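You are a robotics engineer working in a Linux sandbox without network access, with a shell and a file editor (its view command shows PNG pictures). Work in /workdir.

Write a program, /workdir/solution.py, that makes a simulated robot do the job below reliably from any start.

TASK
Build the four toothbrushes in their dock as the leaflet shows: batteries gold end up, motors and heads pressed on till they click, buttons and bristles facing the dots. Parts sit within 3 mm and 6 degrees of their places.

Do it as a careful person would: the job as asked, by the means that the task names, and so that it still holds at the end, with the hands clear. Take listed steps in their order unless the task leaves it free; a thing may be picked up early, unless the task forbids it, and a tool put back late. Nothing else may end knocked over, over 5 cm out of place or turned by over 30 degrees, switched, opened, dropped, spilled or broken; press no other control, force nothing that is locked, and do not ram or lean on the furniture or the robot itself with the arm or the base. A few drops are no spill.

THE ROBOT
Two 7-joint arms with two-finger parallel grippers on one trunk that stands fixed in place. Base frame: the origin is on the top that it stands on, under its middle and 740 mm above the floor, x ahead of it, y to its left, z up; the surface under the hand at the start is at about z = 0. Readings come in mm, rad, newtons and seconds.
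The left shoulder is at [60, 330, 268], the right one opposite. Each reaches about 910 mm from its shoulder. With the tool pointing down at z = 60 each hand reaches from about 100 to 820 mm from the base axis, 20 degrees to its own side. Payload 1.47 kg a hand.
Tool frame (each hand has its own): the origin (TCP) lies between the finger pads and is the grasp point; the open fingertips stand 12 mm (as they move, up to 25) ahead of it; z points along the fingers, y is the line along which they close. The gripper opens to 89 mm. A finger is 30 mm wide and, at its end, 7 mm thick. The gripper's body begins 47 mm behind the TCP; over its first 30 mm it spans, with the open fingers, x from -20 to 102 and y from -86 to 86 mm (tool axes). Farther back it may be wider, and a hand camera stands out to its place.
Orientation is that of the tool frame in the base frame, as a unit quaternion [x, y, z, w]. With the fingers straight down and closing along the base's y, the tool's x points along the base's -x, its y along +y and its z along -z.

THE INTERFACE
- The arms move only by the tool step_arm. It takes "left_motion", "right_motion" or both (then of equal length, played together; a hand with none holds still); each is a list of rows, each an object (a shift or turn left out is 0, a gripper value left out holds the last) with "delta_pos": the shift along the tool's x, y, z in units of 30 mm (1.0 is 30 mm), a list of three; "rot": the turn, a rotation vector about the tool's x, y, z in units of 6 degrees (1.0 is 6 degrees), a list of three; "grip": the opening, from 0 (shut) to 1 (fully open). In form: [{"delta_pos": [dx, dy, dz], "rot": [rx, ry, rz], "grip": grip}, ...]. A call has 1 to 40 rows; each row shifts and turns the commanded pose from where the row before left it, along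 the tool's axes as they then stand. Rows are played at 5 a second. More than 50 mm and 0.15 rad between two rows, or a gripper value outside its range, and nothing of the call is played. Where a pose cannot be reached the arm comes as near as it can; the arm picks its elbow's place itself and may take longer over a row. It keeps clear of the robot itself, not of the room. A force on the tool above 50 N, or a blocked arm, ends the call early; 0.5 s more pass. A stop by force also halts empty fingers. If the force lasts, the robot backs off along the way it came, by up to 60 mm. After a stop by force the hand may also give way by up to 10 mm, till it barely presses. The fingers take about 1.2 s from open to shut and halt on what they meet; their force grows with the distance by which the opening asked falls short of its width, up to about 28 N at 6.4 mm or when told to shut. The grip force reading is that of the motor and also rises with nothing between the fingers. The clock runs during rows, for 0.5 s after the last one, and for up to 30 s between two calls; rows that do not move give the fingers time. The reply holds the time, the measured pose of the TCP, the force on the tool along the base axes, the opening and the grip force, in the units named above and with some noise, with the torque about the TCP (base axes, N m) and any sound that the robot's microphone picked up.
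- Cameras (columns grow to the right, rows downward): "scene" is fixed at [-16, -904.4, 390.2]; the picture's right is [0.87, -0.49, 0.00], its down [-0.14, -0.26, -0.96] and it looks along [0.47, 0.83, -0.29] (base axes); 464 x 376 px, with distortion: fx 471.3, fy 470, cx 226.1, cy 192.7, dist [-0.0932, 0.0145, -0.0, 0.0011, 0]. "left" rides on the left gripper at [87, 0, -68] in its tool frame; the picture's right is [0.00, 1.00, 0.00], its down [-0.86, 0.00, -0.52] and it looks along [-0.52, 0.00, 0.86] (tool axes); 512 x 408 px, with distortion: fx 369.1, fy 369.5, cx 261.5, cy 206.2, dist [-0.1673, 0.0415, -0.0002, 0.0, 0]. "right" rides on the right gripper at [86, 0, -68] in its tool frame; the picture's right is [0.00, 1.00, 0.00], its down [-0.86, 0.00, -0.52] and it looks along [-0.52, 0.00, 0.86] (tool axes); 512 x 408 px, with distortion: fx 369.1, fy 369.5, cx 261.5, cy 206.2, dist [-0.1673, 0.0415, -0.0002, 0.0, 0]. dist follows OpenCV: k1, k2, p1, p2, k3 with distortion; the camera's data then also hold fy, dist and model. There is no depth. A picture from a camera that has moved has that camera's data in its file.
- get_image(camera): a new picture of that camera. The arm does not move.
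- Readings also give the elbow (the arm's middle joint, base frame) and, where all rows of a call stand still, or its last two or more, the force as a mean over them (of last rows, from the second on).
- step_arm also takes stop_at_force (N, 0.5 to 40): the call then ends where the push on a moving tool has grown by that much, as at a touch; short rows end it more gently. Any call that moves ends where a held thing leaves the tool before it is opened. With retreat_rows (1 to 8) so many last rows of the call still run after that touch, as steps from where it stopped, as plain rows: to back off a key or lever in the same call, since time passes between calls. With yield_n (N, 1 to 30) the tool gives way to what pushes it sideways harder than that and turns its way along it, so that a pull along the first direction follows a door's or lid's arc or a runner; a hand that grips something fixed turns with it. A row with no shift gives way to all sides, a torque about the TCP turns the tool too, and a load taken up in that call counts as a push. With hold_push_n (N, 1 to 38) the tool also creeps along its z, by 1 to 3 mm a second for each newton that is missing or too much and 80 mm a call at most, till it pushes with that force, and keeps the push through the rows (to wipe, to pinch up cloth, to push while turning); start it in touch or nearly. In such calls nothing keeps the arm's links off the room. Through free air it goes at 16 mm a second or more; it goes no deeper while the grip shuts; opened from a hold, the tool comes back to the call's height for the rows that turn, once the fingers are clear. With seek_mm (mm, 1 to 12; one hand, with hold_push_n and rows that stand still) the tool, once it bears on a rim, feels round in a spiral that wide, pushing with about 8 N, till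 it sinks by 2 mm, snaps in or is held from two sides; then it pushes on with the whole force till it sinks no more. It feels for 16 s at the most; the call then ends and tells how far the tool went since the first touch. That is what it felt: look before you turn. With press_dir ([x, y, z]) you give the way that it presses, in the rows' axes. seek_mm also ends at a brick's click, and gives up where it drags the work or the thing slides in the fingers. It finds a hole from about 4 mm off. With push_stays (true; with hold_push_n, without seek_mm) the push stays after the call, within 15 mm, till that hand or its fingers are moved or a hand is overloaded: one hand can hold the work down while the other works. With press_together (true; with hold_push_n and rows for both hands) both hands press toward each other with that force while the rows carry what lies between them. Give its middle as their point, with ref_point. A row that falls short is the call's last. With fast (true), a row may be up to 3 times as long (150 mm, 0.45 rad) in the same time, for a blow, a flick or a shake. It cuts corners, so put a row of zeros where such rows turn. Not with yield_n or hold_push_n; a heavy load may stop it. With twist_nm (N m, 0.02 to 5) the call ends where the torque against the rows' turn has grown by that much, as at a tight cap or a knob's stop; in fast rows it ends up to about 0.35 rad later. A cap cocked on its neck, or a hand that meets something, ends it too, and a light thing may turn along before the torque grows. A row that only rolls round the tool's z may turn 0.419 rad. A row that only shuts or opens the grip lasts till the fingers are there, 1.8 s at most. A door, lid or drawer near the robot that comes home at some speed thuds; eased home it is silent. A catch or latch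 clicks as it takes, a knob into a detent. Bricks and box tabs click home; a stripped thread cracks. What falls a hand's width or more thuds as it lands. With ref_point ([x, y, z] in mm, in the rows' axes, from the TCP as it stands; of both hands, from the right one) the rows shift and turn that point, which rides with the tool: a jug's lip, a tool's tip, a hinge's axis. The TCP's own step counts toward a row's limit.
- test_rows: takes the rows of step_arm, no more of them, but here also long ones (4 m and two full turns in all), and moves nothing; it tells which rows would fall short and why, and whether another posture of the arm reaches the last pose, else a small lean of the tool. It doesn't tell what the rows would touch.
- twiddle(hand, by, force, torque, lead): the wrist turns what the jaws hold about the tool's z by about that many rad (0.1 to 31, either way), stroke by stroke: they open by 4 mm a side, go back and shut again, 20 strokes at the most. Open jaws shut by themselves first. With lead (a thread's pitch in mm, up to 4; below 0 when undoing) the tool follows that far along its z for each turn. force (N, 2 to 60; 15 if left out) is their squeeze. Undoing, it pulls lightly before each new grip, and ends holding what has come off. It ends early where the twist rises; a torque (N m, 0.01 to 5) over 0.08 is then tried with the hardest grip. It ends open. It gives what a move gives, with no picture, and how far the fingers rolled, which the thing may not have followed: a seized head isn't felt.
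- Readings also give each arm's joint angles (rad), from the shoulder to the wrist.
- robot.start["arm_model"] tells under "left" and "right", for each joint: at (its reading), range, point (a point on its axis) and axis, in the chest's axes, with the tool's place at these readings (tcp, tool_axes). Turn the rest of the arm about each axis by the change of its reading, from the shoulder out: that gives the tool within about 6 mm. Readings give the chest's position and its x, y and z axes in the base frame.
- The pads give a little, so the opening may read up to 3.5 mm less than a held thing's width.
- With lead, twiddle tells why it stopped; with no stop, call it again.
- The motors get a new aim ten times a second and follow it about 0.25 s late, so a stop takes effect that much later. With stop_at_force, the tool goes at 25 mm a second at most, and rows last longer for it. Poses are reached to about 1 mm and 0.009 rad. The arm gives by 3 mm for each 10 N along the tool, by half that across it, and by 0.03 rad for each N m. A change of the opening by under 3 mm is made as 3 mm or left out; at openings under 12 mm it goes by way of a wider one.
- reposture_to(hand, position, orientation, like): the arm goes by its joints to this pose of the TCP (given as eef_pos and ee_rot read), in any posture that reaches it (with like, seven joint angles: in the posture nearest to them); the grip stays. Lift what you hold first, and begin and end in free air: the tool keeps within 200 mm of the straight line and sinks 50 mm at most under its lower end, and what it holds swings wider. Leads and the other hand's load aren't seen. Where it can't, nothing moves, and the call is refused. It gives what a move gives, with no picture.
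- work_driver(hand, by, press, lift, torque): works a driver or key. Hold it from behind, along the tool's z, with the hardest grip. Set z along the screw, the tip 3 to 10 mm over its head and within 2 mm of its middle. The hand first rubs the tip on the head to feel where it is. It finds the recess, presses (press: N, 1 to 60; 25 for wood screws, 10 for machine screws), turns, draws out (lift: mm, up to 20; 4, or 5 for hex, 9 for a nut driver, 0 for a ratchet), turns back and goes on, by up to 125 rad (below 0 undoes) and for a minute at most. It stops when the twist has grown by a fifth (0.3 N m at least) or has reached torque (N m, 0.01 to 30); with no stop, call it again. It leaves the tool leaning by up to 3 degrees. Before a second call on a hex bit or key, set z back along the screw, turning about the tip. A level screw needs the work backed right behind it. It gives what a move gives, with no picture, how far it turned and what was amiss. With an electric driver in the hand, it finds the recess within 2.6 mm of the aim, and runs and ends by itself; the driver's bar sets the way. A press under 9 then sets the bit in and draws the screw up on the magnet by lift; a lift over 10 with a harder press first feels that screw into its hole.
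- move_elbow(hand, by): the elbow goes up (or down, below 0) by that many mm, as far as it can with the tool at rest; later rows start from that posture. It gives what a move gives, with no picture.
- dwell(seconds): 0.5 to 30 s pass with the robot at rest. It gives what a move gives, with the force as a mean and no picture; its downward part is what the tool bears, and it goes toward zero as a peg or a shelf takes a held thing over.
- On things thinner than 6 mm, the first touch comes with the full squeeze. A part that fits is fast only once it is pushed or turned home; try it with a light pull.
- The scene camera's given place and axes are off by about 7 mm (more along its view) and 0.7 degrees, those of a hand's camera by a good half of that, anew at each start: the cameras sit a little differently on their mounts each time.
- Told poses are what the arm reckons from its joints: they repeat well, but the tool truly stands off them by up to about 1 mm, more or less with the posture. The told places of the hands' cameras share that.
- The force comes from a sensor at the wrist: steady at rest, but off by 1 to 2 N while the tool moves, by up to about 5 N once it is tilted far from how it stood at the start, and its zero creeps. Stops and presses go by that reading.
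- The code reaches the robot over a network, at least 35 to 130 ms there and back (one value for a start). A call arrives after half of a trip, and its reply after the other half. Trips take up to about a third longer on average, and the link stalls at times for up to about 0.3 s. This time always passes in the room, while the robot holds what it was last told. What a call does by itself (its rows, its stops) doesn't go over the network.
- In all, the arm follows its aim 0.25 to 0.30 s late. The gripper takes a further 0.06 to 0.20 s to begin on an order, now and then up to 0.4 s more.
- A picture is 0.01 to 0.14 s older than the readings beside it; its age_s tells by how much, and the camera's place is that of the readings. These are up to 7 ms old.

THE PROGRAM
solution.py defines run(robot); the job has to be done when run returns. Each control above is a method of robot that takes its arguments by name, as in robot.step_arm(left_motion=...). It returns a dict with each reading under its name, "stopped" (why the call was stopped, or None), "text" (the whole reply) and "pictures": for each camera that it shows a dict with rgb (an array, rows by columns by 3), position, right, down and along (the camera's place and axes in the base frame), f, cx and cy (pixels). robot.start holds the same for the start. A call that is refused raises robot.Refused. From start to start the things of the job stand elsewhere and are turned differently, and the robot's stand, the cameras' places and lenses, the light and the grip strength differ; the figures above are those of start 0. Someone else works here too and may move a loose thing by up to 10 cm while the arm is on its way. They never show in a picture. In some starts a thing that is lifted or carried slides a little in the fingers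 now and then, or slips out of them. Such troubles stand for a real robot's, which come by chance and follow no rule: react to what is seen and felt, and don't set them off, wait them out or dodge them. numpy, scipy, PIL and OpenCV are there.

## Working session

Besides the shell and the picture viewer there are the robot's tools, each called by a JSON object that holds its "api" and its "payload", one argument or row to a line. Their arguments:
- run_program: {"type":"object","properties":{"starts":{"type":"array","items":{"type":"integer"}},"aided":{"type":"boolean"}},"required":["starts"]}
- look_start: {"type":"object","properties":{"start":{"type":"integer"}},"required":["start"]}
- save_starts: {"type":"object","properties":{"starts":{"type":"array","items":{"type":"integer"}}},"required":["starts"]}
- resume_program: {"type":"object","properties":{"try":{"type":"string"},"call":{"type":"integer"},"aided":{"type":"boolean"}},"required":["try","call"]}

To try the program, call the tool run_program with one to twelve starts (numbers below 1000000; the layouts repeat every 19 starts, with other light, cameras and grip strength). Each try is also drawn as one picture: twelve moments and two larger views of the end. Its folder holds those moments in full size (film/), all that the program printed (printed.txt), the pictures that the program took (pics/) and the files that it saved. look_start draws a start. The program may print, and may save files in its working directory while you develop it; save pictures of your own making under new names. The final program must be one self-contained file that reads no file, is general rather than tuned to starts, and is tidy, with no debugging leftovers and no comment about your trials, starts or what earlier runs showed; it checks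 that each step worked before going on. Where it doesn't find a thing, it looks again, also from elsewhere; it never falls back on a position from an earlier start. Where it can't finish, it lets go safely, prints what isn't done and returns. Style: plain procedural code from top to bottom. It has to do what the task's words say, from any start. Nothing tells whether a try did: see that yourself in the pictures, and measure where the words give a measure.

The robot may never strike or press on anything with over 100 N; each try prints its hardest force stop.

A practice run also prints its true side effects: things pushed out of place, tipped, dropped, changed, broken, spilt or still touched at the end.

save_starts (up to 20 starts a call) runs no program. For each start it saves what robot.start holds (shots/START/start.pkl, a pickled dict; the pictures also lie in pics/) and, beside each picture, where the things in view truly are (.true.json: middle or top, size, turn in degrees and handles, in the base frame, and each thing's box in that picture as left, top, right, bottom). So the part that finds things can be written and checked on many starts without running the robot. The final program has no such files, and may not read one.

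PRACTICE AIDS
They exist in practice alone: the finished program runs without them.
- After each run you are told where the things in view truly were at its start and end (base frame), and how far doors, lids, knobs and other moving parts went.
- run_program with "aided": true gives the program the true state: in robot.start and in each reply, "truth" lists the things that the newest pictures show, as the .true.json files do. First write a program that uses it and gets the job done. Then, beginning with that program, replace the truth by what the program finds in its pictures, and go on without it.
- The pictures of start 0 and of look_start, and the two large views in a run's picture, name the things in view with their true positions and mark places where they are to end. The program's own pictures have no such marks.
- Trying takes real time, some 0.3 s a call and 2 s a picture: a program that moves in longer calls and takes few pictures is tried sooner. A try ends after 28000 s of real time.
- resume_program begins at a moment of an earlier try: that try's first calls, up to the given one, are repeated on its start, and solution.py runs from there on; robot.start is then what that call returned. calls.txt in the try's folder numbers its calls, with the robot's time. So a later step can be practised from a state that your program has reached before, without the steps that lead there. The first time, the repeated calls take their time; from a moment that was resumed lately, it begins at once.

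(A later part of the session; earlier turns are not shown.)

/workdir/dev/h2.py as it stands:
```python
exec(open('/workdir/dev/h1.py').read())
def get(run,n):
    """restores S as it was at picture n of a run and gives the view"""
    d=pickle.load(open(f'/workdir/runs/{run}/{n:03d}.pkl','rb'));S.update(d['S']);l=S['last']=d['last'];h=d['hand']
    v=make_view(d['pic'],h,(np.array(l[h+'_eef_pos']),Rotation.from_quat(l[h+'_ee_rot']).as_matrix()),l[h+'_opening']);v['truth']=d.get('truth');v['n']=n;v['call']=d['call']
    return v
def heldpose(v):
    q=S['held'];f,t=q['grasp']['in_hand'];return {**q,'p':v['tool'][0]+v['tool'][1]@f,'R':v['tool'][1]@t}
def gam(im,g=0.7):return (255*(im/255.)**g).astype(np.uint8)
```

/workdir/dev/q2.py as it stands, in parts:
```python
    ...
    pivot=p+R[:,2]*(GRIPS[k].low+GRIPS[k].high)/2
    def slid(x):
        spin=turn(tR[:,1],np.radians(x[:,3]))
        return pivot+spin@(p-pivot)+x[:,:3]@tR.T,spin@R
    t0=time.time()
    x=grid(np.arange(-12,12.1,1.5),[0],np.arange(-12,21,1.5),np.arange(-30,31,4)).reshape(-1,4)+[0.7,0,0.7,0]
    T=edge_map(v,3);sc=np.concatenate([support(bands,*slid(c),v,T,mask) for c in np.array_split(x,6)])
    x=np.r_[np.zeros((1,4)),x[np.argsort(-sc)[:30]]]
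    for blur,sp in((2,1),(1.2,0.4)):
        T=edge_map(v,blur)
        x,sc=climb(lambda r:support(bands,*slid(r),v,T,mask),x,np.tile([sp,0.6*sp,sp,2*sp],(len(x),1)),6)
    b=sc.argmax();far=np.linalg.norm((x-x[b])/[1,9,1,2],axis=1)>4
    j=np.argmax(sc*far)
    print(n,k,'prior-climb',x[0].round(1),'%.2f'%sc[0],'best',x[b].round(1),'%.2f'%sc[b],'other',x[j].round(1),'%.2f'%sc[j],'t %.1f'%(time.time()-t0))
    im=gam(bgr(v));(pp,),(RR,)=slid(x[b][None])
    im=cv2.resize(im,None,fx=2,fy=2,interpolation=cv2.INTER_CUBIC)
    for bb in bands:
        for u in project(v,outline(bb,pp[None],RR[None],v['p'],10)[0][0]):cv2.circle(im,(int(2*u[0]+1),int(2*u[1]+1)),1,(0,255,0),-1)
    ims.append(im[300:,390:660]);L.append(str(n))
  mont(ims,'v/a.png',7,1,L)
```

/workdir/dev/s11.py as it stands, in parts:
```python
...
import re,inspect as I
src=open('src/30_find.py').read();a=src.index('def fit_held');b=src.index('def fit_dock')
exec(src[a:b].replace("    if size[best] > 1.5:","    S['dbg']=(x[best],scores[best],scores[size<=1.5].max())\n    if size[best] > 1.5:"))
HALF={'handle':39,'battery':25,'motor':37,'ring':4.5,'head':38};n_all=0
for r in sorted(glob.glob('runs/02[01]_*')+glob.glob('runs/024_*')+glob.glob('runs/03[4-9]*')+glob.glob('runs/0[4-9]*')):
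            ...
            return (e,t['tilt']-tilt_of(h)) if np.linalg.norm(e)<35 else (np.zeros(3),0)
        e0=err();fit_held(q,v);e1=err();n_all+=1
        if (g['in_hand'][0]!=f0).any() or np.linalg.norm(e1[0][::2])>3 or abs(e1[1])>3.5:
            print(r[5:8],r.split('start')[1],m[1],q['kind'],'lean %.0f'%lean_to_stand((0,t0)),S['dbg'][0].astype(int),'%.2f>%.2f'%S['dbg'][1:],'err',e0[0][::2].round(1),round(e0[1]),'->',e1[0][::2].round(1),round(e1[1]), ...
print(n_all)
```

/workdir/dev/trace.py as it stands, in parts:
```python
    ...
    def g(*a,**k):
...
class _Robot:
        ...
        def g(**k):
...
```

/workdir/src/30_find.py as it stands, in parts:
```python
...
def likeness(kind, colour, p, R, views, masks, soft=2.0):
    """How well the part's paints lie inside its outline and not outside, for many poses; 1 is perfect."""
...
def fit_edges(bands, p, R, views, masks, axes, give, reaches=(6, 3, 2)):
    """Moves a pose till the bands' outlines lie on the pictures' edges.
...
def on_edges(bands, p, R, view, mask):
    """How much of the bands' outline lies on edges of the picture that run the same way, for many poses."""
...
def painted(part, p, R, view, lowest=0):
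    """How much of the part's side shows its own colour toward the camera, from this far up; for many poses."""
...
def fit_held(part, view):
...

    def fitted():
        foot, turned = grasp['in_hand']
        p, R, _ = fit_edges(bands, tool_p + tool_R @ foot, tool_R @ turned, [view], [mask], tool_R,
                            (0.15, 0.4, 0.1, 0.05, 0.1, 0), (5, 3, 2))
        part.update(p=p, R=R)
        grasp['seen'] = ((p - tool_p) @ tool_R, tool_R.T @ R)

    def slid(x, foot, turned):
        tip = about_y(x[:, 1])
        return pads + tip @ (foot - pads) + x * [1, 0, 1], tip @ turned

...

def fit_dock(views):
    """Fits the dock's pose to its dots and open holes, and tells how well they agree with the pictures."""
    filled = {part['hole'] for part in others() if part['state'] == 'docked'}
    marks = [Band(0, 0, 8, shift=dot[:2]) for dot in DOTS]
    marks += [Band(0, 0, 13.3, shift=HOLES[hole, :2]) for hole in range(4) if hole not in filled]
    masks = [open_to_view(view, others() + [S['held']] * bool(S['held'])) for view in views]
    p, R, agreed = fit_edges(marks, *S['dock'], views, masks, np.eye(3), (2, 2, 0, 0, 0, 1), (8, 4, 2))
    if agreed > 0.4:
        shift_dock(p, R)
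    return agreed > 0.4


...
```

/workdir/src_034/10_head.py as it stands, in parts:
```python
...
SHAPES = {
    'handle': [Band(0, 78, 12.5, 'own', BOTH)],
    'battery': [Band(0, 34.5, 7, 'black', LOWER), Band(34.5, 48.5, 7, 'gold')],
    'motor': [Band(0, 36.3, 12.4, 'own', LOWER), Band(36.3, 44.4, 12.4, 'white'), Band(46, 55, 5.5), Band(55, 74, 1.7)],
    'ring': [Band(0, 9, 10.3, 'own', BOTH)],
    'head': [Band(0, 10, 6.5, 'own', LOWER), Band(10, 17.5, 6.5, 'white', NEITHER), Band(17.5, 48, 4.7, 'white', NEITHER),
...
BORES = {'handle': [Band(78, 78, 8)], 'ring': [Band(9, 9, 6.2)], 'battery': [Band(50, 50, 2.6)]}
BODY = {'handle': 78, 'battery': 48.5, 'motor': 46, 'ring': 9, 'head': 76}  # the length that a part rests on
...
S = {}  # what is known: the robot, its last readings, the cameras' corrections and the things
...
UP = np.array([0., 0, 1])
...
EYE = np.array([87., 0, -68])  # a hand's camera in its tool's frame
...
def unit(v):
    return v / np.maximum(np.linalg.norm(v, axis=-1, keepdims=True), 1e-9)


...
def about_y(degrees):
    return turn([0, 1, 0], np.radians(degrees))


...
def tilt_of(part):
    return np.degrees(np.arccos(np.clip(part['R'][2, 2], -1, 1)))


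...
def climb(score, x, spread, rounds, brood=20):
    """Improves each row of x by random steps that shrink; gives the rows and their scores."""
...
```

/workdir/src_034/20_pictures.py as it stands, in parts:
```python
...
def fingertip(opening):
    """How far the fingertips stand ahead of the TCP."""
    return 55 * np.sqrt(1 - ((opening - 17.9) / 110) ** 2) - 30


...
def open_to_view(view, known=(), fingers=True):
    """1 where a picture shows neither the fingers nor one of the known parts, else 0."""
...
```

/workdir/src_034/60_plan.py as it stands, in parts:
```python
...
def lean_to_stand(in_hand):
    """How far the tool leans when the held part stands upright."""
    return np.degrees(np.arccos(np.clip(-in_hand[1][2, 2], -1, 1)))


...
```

View /workdir/v/a.png

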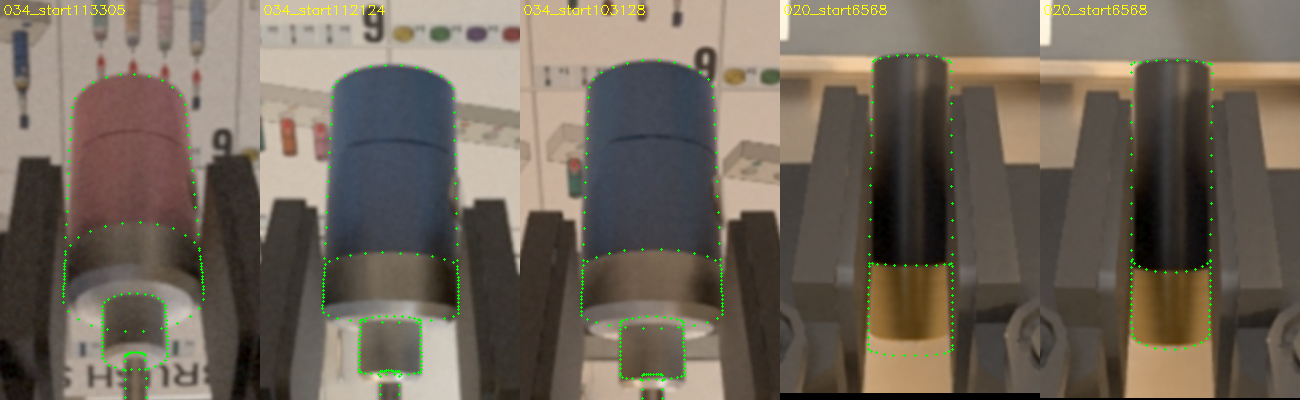

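```bash
cd /workdir; export OMP_NUM_THREADS=1 OPENBLAS_NUM_THREADS=1; python3 - <<'E'
s=open('src/30_find.py').read();a=s.index('    def slid(x, foot, turned):');b=s.index('def fit_dock')
s=s[:a]+'''    def slid(x):
        tip = about_y(x[:, 3])
        return pads + tip @ (foot - pads) + x[:, :3], tip @ turned

    def score(x):
        feet, frames = slid(x)
        p, R = tool_p + feet @ tool_R.T, tool_R @ frames
        size = np.linalg.norm(x * [1, 0, 1, 0.5], axis=1)
        along_sight = (unit(x[:, :3] * [1, 0, 1]) @ unit(EYE - pads)) ** 8 * (x[:, 3] * sag < 10)
        doubt = 0.006 * size + (0.08 + 0.3 * along_sight) * (size > 1.4) + np.where(x[:, 3] * sag > 0, 0.1, 0.2) * (x[:, 3] != 0)
        return (on_edges(bands, p, R, view, mask) + 0.5 * likeness(part['kind'], part['colour'], p, R, [view], [mask], 1)
                + 0.4 * painted(part, p, R, view) - doubt)

    foot, turned = grasp['in_hand']
    spine = foot + np.arange(BODY[part['kind']])[:, None] * turned[:, 2]
    pads = spine[np.linalg.norm(spine - (fingertip(grasp['width']) - 10) * UP, axis=1).argmin()]
    lever = np.cross(spine.mean(0) - pads, grasp['down'])[1]
    sag = np.sign(lever) * (abs(lever) > 4)  # the way in which its weight tips it
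    downs = unit(np.linspace(grasp['down'], -tool_R[2], 13) * [1, 0, 1])
    upright = np.abs(downs @ turned[:, 2]).min() > 0.97
    slides = np.unique((np.arange(0, 20, 0.5)[:, None, None] * downs).round().reshape(-1, 3), axis=0)
    tips = [0] if upright else [tip for tip in range(-42, 43, 3) if abs(tip) < 22 or tip * sag > 0]
    starts = np.array([[*slide, tip] for slide in slides for tip in tips])
    x = np.array([rows[score(rows).argmax()] for rows in starts + np.arange(-1.6, 1.7, 0.8)[:, None, None] * [0, 1, 0, 0]])
    x = (np.r_[x, np.zeros((1, 4))] * [1, 0, 1, 1] + np.arange(-2, 2.1, 0.25)[:, None, None] * [0, 1, 0, 0]).reshape(-1, 4)
    best = x[score(x).argmax()]
    if np.linalg.norm(best[[0, 2, 3]]) > 1.5:
        grasp['in_hand'] = tuple(one[0] for one in slid(best[None] * [1, 0.5, 1, 1]))
    foot, turned = grasp['in_hand']
    p, R, _ = fit_edges(bands, tool_p + tool_R @ foot, tool_R @ turned, [view], [mask], tool_R, (0.15, 0.4, 0.1, 0.05, 0.1, 0), (5, 3, 2))
    part.update(p=p, R=R)
    grasp.update(seen=((p - tool_p) @ tool_R, tool_R.T @ R), down=-tool_R[2])


'''+s[b:]
a=s.index('    def fitted():');b=s.index('    def slid(x):')
s=s[:a]+s[b:]
open('src/30_find.py','w').write(s)
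s=open('dev/s11.py').read()
s=s.replace('''replace("    if size[best] > 1.5:","    S['dbg']=(x[best],scores[best],scores[size<=1.5].max())\\n    if size[best] > 1.5:")''','''replace("    if np.linalg.norm(best","    S['dbg']=(best,score(x).max(),score(x[5::6]).max())\\n    if np.linalg.norm(best")''')
s=s.replace("if (g['in_hand'][0]!=f0).any() or np.linalg.norm(e1[0][::2])>3 or abs(e1[1])>3.5:","if (g['in_hand'][0]!=f0).any() and (S['dbg'][0][3] or np.linalg.norm(S['dbg'][0][::2])>3.7) or np.linalg.norm(e1[0][::2])>4.5 or 6<abs(e1[1])<170:")
s=s.replace("n_all+=1","n_all+=1;CH+=(g['in_hand'][0]!=f0).any()").replace("n_all=0","n_all=CH=0").replace("print(n_all)","print(n_all,CH)")
open('dev/s11.py','w').write(s)
E
(time python3 dev/s11.py 034 020 > /tmp/a.txt) 2>&1 | grep real & (python3 dev/s11.py 021 024 > /tmp/b.txt); wait; cat /tmp/a.txt /tmp/b.txt; grep -A8 "^\[1751" runs/034_start112/log.txt | cut -c1-200; grep "refine orange head" runs/034_start112/log.txt | cut -c1-200 | tail -3; cat dev/q7.py
```

```text
real	2m31.227s
020 65 49 handle lean 98 [ 0  0  0 42] 1.24>1.19 err [-0.5  0.3] 0 -> [-4.6 -7.2] -42
020 65 54 handle lean 60 [ 0 -1  0 -6] 1.09>0.99 err [-0.5 -0.1] 0 -> [ 0.9 -2.2] -6
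020 65 130 motor lean 59 [ -1   0   3 -15] 1.51>1.09 err [-1.2  2.9] 11 -> [ 0.3 -0.7] -4
020 65 131 motor lean 59 [0 0 0 0] 1.49>1.49 err [ 1.9 -5.2] 10 -> [ 1.9 -5.2] 10
020 65 132 motor lean 59 [0 0 0 0] 1.51>1.51 err [ 2.4 -5.3] 11 -> [ 2.4 -5.3] 11
034 103 128 motor lean 58 [ -4  -1  13 -24] 1.31>0.85 err [-2.3  9. ] 25 -> [ 2.5 -4.9] 1
034 103 129 motor lean 40 [ 0 -1  0  0] 1.15>1.15 err [-4.3  2.1] 7 -> [-4.3  2.1] 7
034 103 130 motor lean 40 [ 0 -1  0  0] 1.14>1.14 err [-4.4  1.8] 7 -> [-4.4  1.8] 7
034 103 235 ring lean 98 [-1 -1  9  0] 0.74>0.68 err [-0.9  0.1] 1 -> [ 0.1 -8.9] 1
034 105 34 handle lean 43 [ 0  0  0 -3] 1.31>1.28 err [-0.7  0.5] 0 -> [ 0.1 -0.2] -3
034 110 149 ring lean 46 [  1   0   3 -21] 1.01>0.76 err [-1.   3.9] 23 -> [-1.   0.2] 2
034 112 29 handle lean 0 [ 0  0 14  0] 1.43>1.07 err [ 0.2 13.4] 1 -> [ 0.2 -0.6] 1
034 112 124 motor lean 59 [ -4   1   8 -27] 1.39>1.02 err [-4.8  4.9] 26 -> [-0.5 -3.4] -1
034 112 126 motor lean 59 [6 1 4 0] 0.89>0.82 err [-1.3  8.9] 23 -> [-7.3  4.9] 23
034 112 127 motor lean 59 [3 1 2 0] 0.85>0.79 err [-2.4  8.8] 23 -> [-5.4  6.8] 23
034 113 305 motor lean 44 [ -7   0  11 -27] 1.09>0.89 err [-4.5  5.5] 28 -> [ 1.7 -5. ] 1
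034 113 306 motor lean 44 [0 0 0 0] 1.08>1.08 err [-5.  -1.6] 28 -> [-5.  -1.6] 28
034 113 351 motor lean 44 [ -2   1   4 -12] 1.10>0.94 err [0. 0.] 0 -> [0. 0.] 0
422 32
021 62 28 handle lean 0 [0 0 4 0] 1.47>1.35 err [1. 3.] 0 -> [ 1. -1.] 0
021 75 112 battery lean 90 [-4 -1  6  0] 1.31>0.96 err [2.3 0.2] 0 -> [ 6.3 -5.8] 0
024 82 78 battery lean 46 [0 0 4 0] 1.13>0.83 err [2.5 1.7] 1 -> [ 2.5 -2.3] 1
024 94 80 battery lean 38 [ 0 -1  4  0] 1.14>0.86 err [1.6 1.7] 1 -> [ 1.6 -2.3] 1
583 24
[1751|250]     stop [372.1, -142.0, 246.4] [-1.8, -1.3, -1.3] stopped (right hand): the held thing left the tool; the commanded pose is now the measured one ['heard: thud']
[1751|250]     OPENING 11.6 -> 0.0 19.5
[1751|250]   TROUBLE insert the orange head slipped out of the fingers
[1751|250]  TROUBLE install the orange head slipped out of the fingers
[1751|250] > recover orange head
[1751|250]  > survey
[1796|262]   > check_dock right
[1800|263]    fit_dock (view) -> True 
[1800|263]   find_parts (view,view,view,view) (orange head,teal head) -> None he:37 he:28
[1800|263] > install teal head
[1800|263]  > inspect teal head
[1809|266]   refine teal head (view,view,view) -> None score 0.40 mid [ 361.4 -281.7   50. ] tilt 0 head 177 T?
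[1816|267]   refine teal head (view) 1 -> None score 0.40 mid [ 361.6 -281.2   50. ] tilt 0 head 177 T?
[1816|267]   shows teal head (view) -> 0.33 
[1936|284]   refine orange head (view,view,view) -> None score 0.36 mid [ 384.2 -116.6   16.4] tilt 92 head 99 T?
[1957|287]   refine orange head (view,view,view) -> None score 0.36 mid [ 384.2 -116.7   16.1] tilt 91 head 99 T?
[1978|290]   refine orange head (view,view,view) -> None score 0.36 mid [ 384.3 -116.6   16.2] tilt 92 head 100 T?
exec(open('/workdir/dev/h2.py').read())
ims=[];L=[]
for a in sys.argv[2:]:
    r,n=a.split(':');r=glob.glob(f'/workdir/runs/*{r}')[-1].split('/')[-1]
    v=get(r,int(n));im=gam(bgr(v),0.85)
    for q in S['parts']:
        if q['state'] in('loose','docked') and ((q['p']-v['p'])@v['R'][:,2])>20:draw(im,v,q)
    if S['held']:draw(im,v,heldpose(v),(0,255,255))
    ims.append(im);L.append(a)
c=int(sys.argv[1]);mont(ims,'v/a.png',c,min(1.1,3.0/c),L)
```

```bash
cd /workdir; export OMP_NUM_THREADS=1 OPENBLAS_NUM_THREADS=1; cat > dev/s16.py <<'E'
# free fit of held parts against truth: bias along / across the sight
exec(open('/workdir/dev/h2.py').read())
import re,collections
HALF={'handle':39,'battery':25,'motor':37,'ring':4.5,'head':38};OUT=collections.defaultdict(list)
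for r in sorted(glob.glob('runs/024_*')+glob.glob('runs/034*')):
    first=False
    for l in open(r+'/log.txt'):
        if ' pick ' in l and '->' in l:first=True
        m=re.match(r'\[\d+\|(\d+)\] +fit_held',l)
        if not m or not first:continue
        first=False
        v=get(r[5:],int(m[1]));q=S['held'];f,t=q['grasp']['in_hand'];tp,tR=v['tool']
        T=[x for x in v['truth'] or [] if 'centre' in x and q['kind'] in x['name'] and (q['colour'] in x['name'] or q['kind']=='battery')]
        if not T or q['kind'] in('ring','head') or not 25<lean_to_stand((0,t))<62:continue
        c=f+t[:,2]*HALF[q['kind']];x=min(T,key=lambda x:np.linalg.norm(x['centre']-tp-tR@c));e=(x['centre']-tp)@tR-c
        if np.linalg.norm(e)>4 or abs(x['tilt']-tilt_of({'R':tR@t}))>3:continue
        bands,mask=SHAPES[q['kind']]+BORES.get(q['kind'],[]),open_to_view(v,fingers=False)
        def sc(x):
            T=about_y(x[:,3]);return on_edges(bands,tp+(c+T@(f-c)+x[:,:3])@tR.T,tR@T@t,v,mask)
        x,s=climb(sc,np.tile([*e,0],(4,1)),np.tile([2,.7,2,2],(4,1)),9,40);x=x[s.argmax()];d=x[:3]-e;sg=unit(c-EYE)
        OUT[q['kind']].append([d@sg,d@np.cross([0,1,0],sg),x[3],x[1],s.max()])
for k,o in OUT.items():print(k,len(o),'along,across,tip,y,score: median',np.median(o,0),'sd',np.std(o,0))
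E
python3 dev/s16.py & python3 dev/q7.py 3 020_start65:49 034_start112:283 034_start112:284; wait
```

```text
handle 8 along,across,tip,y,score: median [ 1.35 -0.41 -3.18  0.1   1.21] sd [0.86 0.54 1.66 0.85 0.08]
motor 29 along,across,tip,y,score: median [ 1.08  0.73 -0.49  0.21  1.17] sd [0.72 0.62 0.78 0.66 0.06]
battery 8 along,across,tip,y,score: median [ 4.57  0.52  0.4  -0.24  1.04] sd [1.51 0.61 4.87 1.   0.05]
```

View /workdir/v/a.png

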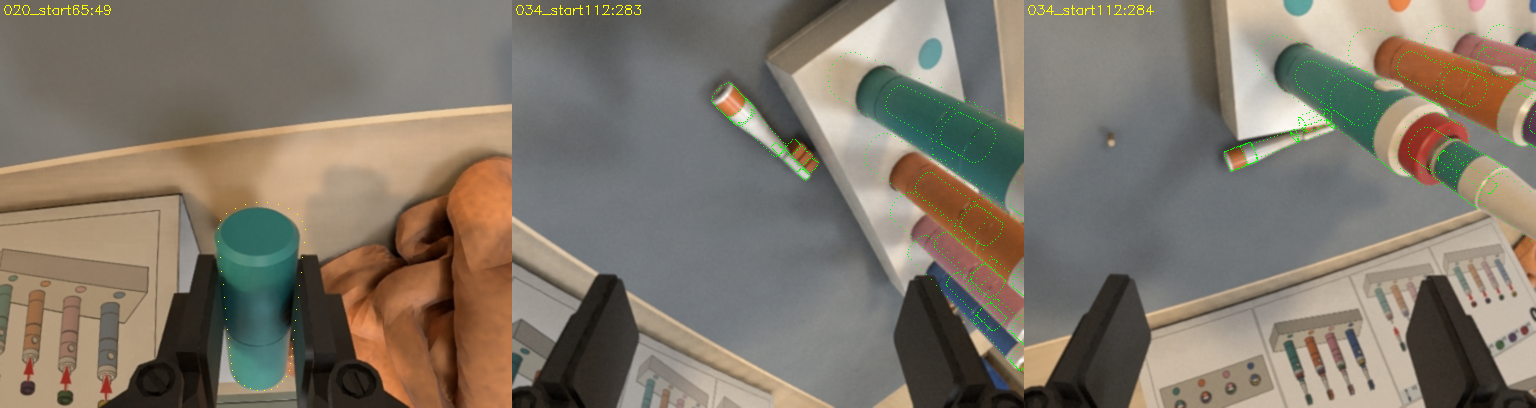

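```bash
cd /workdir; awk -F'[][|]' '$2>=1335 && $2<=1500' runs/034_start105/log.txt | grep -v "fit_dock\|fit_target\|SHORT" | cut -c1-190 | head -50; grep -h "slipped" runs/0[23]*/printed.txt | sed 's/Setback: the [a-z]* //' | sort | uniq -c; ls -d runs/0[23]*_start* | wc -l
```

```text
[1339|198]   refine orange head (view,view,view) -> None score 0.45 mid [ 312.8 -456.7   50.1] tilt 0 head 179 T?
[1346|199]   refine orange head (view) 1 -> None score 0.45 mid [ 312.9 -456.6   50.1] tilt 0 head 180 T?
[1346|199]   shows orange head (view) -> 0.37 
[1351|199]   close_on right 11.50 -> True 11.6
[1352|199]  pick orange head -> True right in_hand [ 0.   0.  58.6] axis [  0.    0.  -57.3] cost 0.3 R(yaw -0.5 pitch 0.0) op 11.6
[1352|199]  > insert orange head
[1354|199]     stop [335.4, -414.1, 182.7] [1.0, 2.4, -1.4] stopped (right hand): the held thing left the tool; the commanded pose is now the measured one ['heard: thud']
[1354|199]     OPENING 11.6 -> 0.0 18.5
[1354|199]   TROUBLE insert the orange head slipped out of the fingers
[1354|199]  TROUBLE install the orange head slipped out of the fingers
[1354|199] > recover orange head
[1354|199]  > survey
[1397|210]   > check_dock right
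[1402|211]   find_parts (view,view,view,view) (orange head,teal head) -> None he:36 he:34
[1402|211] > install teal head
[1402|211]  > inspect teal head
[1411|214]   refine teal head (view,view,view) -> None score 0.41 mid [ 312.8 -332.8   50.1] tilt 0 head 179 T?
[1418|215]   refine teal head (view) 1 -> None score 0.41 mid [ 312.9 -332.5   50.1] tilt 0 head 180 T?
[1418|215]   shows teal head (view) -> 0.34 
[1425|215]   close_on right 11.50 -> True 11.6
[1426|215]  pick teal head -> True right in_hand [ 0.   0.  58.8] axis [  0.    0.  -57.3] cost 0.3 R(yaw -0.1 pitch 0.0) op 11.6
[1426|215]  > insert teal head
[1431|216]   fit_held teal head view -> None d [-0.  -0.3 -0. ] foot [ 0.   0.  58.8] T? vs 0
[1438|217]   fit_held teal head view -> None d [-0.  -0.4 -0. ] foot [ 0.   0.  58.8] T? vs 0
[1444|217]     stop [280.7, -169.8, 224.6] [0.7, 1.9, -2.1]  []
[1445|217]     sound [283.3, -167.9, 212.8] [-0.4, 1.0, 17.2] None ['heard: snap']
[1445|217]  press_home teal head -> None True [ 283.3 -167.9  212.8] [-0.4, 1.0, 17.2]
[1447|217]  let_go teal head docked -> None [ 284.  -167.3  154. ] tilt 0.9
[1452|218]   seated teal head [-0.   0.5  0.8] 0.52 0.66
[1452|218]  is_seated teal head -> True  T?
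[1458|220]  refine teal head (view) -> None score 0.41 mid [ 280.8 -169.5  192. ] tilt 0 head -179 T?
[1458|220]  button_bearing teal motor view -> -178.17  T?
[1458|220]  facing teal head [-1.4 -1.7]
[1458|220] > install orange head
[1458|220]  > inspect orange head
[1468|223]   refine orange head (view,view,view) -> None score 0.46 mid [ 331.  -428.3   50.1] tilt 0 head -150 T?
[1475|224]   refine orange head (view) 1 -> None score 0.46 mid [ 331.2 -428.2   50.1] tilt 0 head -149 T?
[1475|224]   shows orange head (view) -> 0.36 
[1478|224]   close_on right 11.50 -> True 11.6
[1479|224]  pick orange head -> True right in_hand [ 0.   0.  58.9] axis [  0.    0.  -57.3] cost 0.4 R(yaw 31.2 pitch 0.0) op 11.6
[1479|224]  > insert orange head
[1485|225]   fit_held orange head view -> None d [-0.  -0.3 -0. ] foot [ 0.   0.  58.9] T? vs 0
[1492|226]   fit_held orange head view -> None d [-0.  -0.3 -0. ] foot [ 0.   0.  58.9] T? vs 0
[1494|226]     stop [280.4, -109.1, 225.1] [1.0, 2.0, -1.0]  []
[1495|226]     sound [282.0, -107.6, 212.8] [0.6, 1.6, 13.8] None ['heard: snap']
[1495|226]  press_home orange head -> None True [ 282.  -107.6  212.8] [0.6, 1.6, 13.8]
[1497|226]  let_go orange head docked -> None [ 282.4 -107.2  153.9] tilt 0.5
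      3 battery slipped out of the fingers
      5 handle slipped out of the fingers
      4 head slipped out of the fingers
      5 motor slipped out of the fingers
      3 ring slipped out of the fingers
32
```

```bash
cd /workdir; for f in $(grep -l "head slipped" runs/0[12]*/printed.txt); do d=$(dirname $f); echo == $d; tail -2 $f; grep -A60 "head slipped" $d/log.txt | grep -E "head" | grep -E "refine|pick|let_go|TROUBLE" | cut -c1-170 | head -14; done; cat start0/pics/000_scene.true.json 2>/dev/null | head -c 600
```

```text
== runs/021_start58
Setback: the blue head could not be set down for a better grip
All four toothbrushes are built.
[1556|223]   TROUBLE insert the blue head slipped out of the fingers
[1556|223]  TROUBLE install the blue head slipped out of the fingers
[1619|240]   refine pink head (view,view,view) -> None score 0.39 mid [ 362.5 -120.4   50. ] tilt 0 head -180 T[-0.5  0.4  0. ] tilt 0 yaw -90.0
[1625|241]   refine pink head (view) 1 -> None score 0.39 mid [ 362.2 -120.4   49.9] tilt 0 head -180 T[-0.2  0.4  0.1] tilt 0 yaw -90.0
[1633|241]  pick pink head -> True right in_hand [ 0.   0.  58.5] axis [  0.    0.  -57.3] cost 0.3 R(yaw 0.3 pitch 0.0) op 11.6
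[1654|243]  let_go pink head docked -> None [331.  102.6 154. ] tilt 0.5
[1665|246]  refine pink head (view) -> None score 0.39 mid [330.4 100.2 192. ] tilt 0 head -179 T[-0.4  0.9 -0. ] tilt 0 yaw -91.0
[1675|249]   refine orange head (view,view,view) -> None score 0.44 mid [ 362.5 -306.5   50.1] tilt 0 head 179 T?
[1682|250]   refine orange head (view) 1 -> None score 0.44 mid [ 362.8 -306.4   50.1] tilt 0 head 180 T?
[1688|250]  pick orange head -> True right in_hand [ 0.   0.  57.8] axis [  0.    0.  -57.3] cost 0.3 R(yaw -0.3 pitch 0.0) op 11.6
[1856|274]   TROUBLE set_down the blue head slipped out of the fingers
[1856|274]  TROUBLE install the blue head slipped out of the fingers
[1931|292]   refine blue head (view,view,view) -> None score 0.36 mid [375.5 140.5  43.7] tilt 47 head 169 T[ 0.9 -0.5 -1.7] tilt 46 yaw -35.0
[1942|293]   refine blue head (view) 1 -> None score 0.36 mid [375.1 140.2  43.8] tilt 47 head 169 T[ 1.3 -0.2 -1.8] tilt 46 yaw -35.0
```

```bash
cd /workdir; grep -A400 "head slipped" runs/021_start58/log.txt | grep -E "blue head" | grep -E "pick|let_go|TROUBLE|refine.*,view" | cut -c1-170 | tail -n +3 | head -30; grep -l "head slipped" runs/*/printed.txt
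```

```text
[1835|272]   refine blue head (view,view,view) -> None score 0.39 mid [373.  134.7  43.9] tilt 46 head 161 T[ 0.7  0.2 -1. ] tilt 46 yaw -38.0
[1853|273]  pick blue head -> False left in_hand [-64.5   4.5  32.2] axis [56.9 -0.  -6.5] cost 4.2 R(yaw -19.3 pitch 37.5) op 14.8
[1856|274]   TROUBLE set_down the blue head slipped out of the fingers
[1856|274]  TROUBLE install the blue head slipped out of the fingers
[1931|292]   refine blue head (view,view,view) -> None score 0.36 mid [375.5 140.5  43.7] tilt 47 head 169 T[ 0.9 -0.5 -1.7] tilt 46 yaw -35.0
[1946|293]  pick blue head -> False left in_hand [62.8 -4.5 38.3] axis [-55.9   0.  -12.7] cost 5.4 R(yaw 169.0 pitch -30.0) op 15.2
[1955|294]   let_go blue head loose -> None [402.6 135.2  18. ] tilt 47.3
[1971|297]   refine blue head (view,view,view) -> None score 0.42 mid [374.8 139.9  43.7] tilt 47 head 174 T[ 1.4  0.1 -1.8] tilt 46 yaw -31.0
[1986|298]  pick blue head -> False left in_hand [52.3 -4.5 43.8] axis [-53.6   0.  -20.3] cost 4.6 R(yaw 173.6 pitch -22.5) op 14.4
[1995|299]   let_go blue head loose -> None [401.8 136.1  17.5] tilt 46.7
[2011|302]   refine blue head (view,view,view) -> None score 0.39 mid [375.  138.5  43.7] tilt 46 head 174 T[ 1.3 -0.5 -0.7] tilt 46 yaw -8.0
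[2030|303]  pick blue head -> False left in_hand [53.5 -4.5 44.8] axis [-53.1   0.  -21.4] cost 4.0 R(yaw 174.4 pitch -22.5) op 14.0
[2039|304]   let_go blue head loose -> None [401.7 135.7  16.6] tilt 45.5
[2055|307]   refine blue head (view,view,view) -> None score 0.38 mid [375.3 137.4  43.8] tilt 45 head 174 T[ 0.9 -0.5 -0.8] tilt 46 yaw -6.0
[2074|308]  pick blue head -> False left in_hand [29.7 -4.5 53.8] axis [-45.7  -0.  -34.5] cost 8.2 R(yaw 173.7 pitch -7.5) op 14.4
[2083|309]   let_go blue head loose -> None [440.9 148.4  13.6] tilt 0.1
[2083|309]  TROUBLE install the blue head could not be set down for a better grip
[2099|312]   refine blue head (view,view,view) -> None score 0.43 mid [440.7 147.6  50.1] tilt 0 head 176 T[-0.7  0.3 -0.1] tilt 0 yaw -93.0
[2113|313]  pick blue head -> True left in_hand [ 0.   0.  58.5] axis [  0.    0.  -57.3] cost 0.8 R(yaw 176.3 pitch 0.0) op 11.6
[2130|315]  let_go blue head docked -> None [333.6 158.8 153.9] tilt 0.5
runs/021_start58/printed.txt
runs/034_start105/printed.txt
runs/034_start112/printed.txt
```

```bash
cd /workdir; wc -l src/*.py; ls dev runs | head -150; cat dev/build.sh
```

```text
  183 src/10_head.py
  210 src/20_pictures.py
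  417 src/30_find.py
  298 src/40_arm.py
  155 src/50_look.py
  194 src/60_plan.py
  295 src/70_steps.py
   37 src/90_run.py
 1789 total
dev:
base.py
build.sh
c1.py
c2.py
c3.py
c5.py
c6.py
c7.py
cal0.py
cal1.py
cal2.py
cal3.py
cam.py
cols.pkl
dock.py
e1.py
e2.py
e3.py
e3b.py
ed.py
f1.py
f1.sh
f2.py
fix.pkl
g1.py
g2.py
g3.py
g4.py
h0.py
h1.py
h2.py
kin.py
lib.py
m1.py
m2.py
m3.py
mk2.py
mkres.py
mktruth.py
mont.py
o1.py
o2.py
p1.py
q1.py
q10.py
q11.py
q12.py
q13.py
q14.py
q15.py
q2.py
q3.py
q4.py
q5.py
q6.py
q7.py
q8.py
q9.py
r1.py
r2.py
s1.py
s10.py
s11.py
s12.py
s13.py
s14.py
s15.py
s16.py
s2.py
s3.py
s4.py
s5.py
s6.py
s7.py
s8.py
s9.py
sheet.py
t1.py
t2.py
t3.py
t4.py
t5.py
t6.py
trace.py
truth.pkl

runs:
002_start1
003_start0
004_start0
005_start0
006_start1
006_start5
007_start19
007_start20
007_start21
007_start22
007_start23
007_start24
007_start25
007_start26
007_start27
007_start28
008_start29
008_start30
008_start31
008_start32
008_start33
008_start34
008_start35
008_start36
008_start37
009_start0
010_start0
011_start0
012_start0
013_start0
014_start38
014_start40
014_start41
014_start42
014_start45
014_start49
014_start50
014_start51
015_start38
016_start40
016_start41
016_start42
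016_start45
016_start49
016_start50
017_start41
018_start41
019_start41
020_start65
021_start58
021_start61
021_start62
021_start63
021_start67
021_start71
021_start73
021_start75
022_start0
023_start0
024_start81
024_start82
024_start86
cd /workdir; cat src/*.py dev/trace.py > solution.py; python3 -m py_compile solution.py && echo built
```

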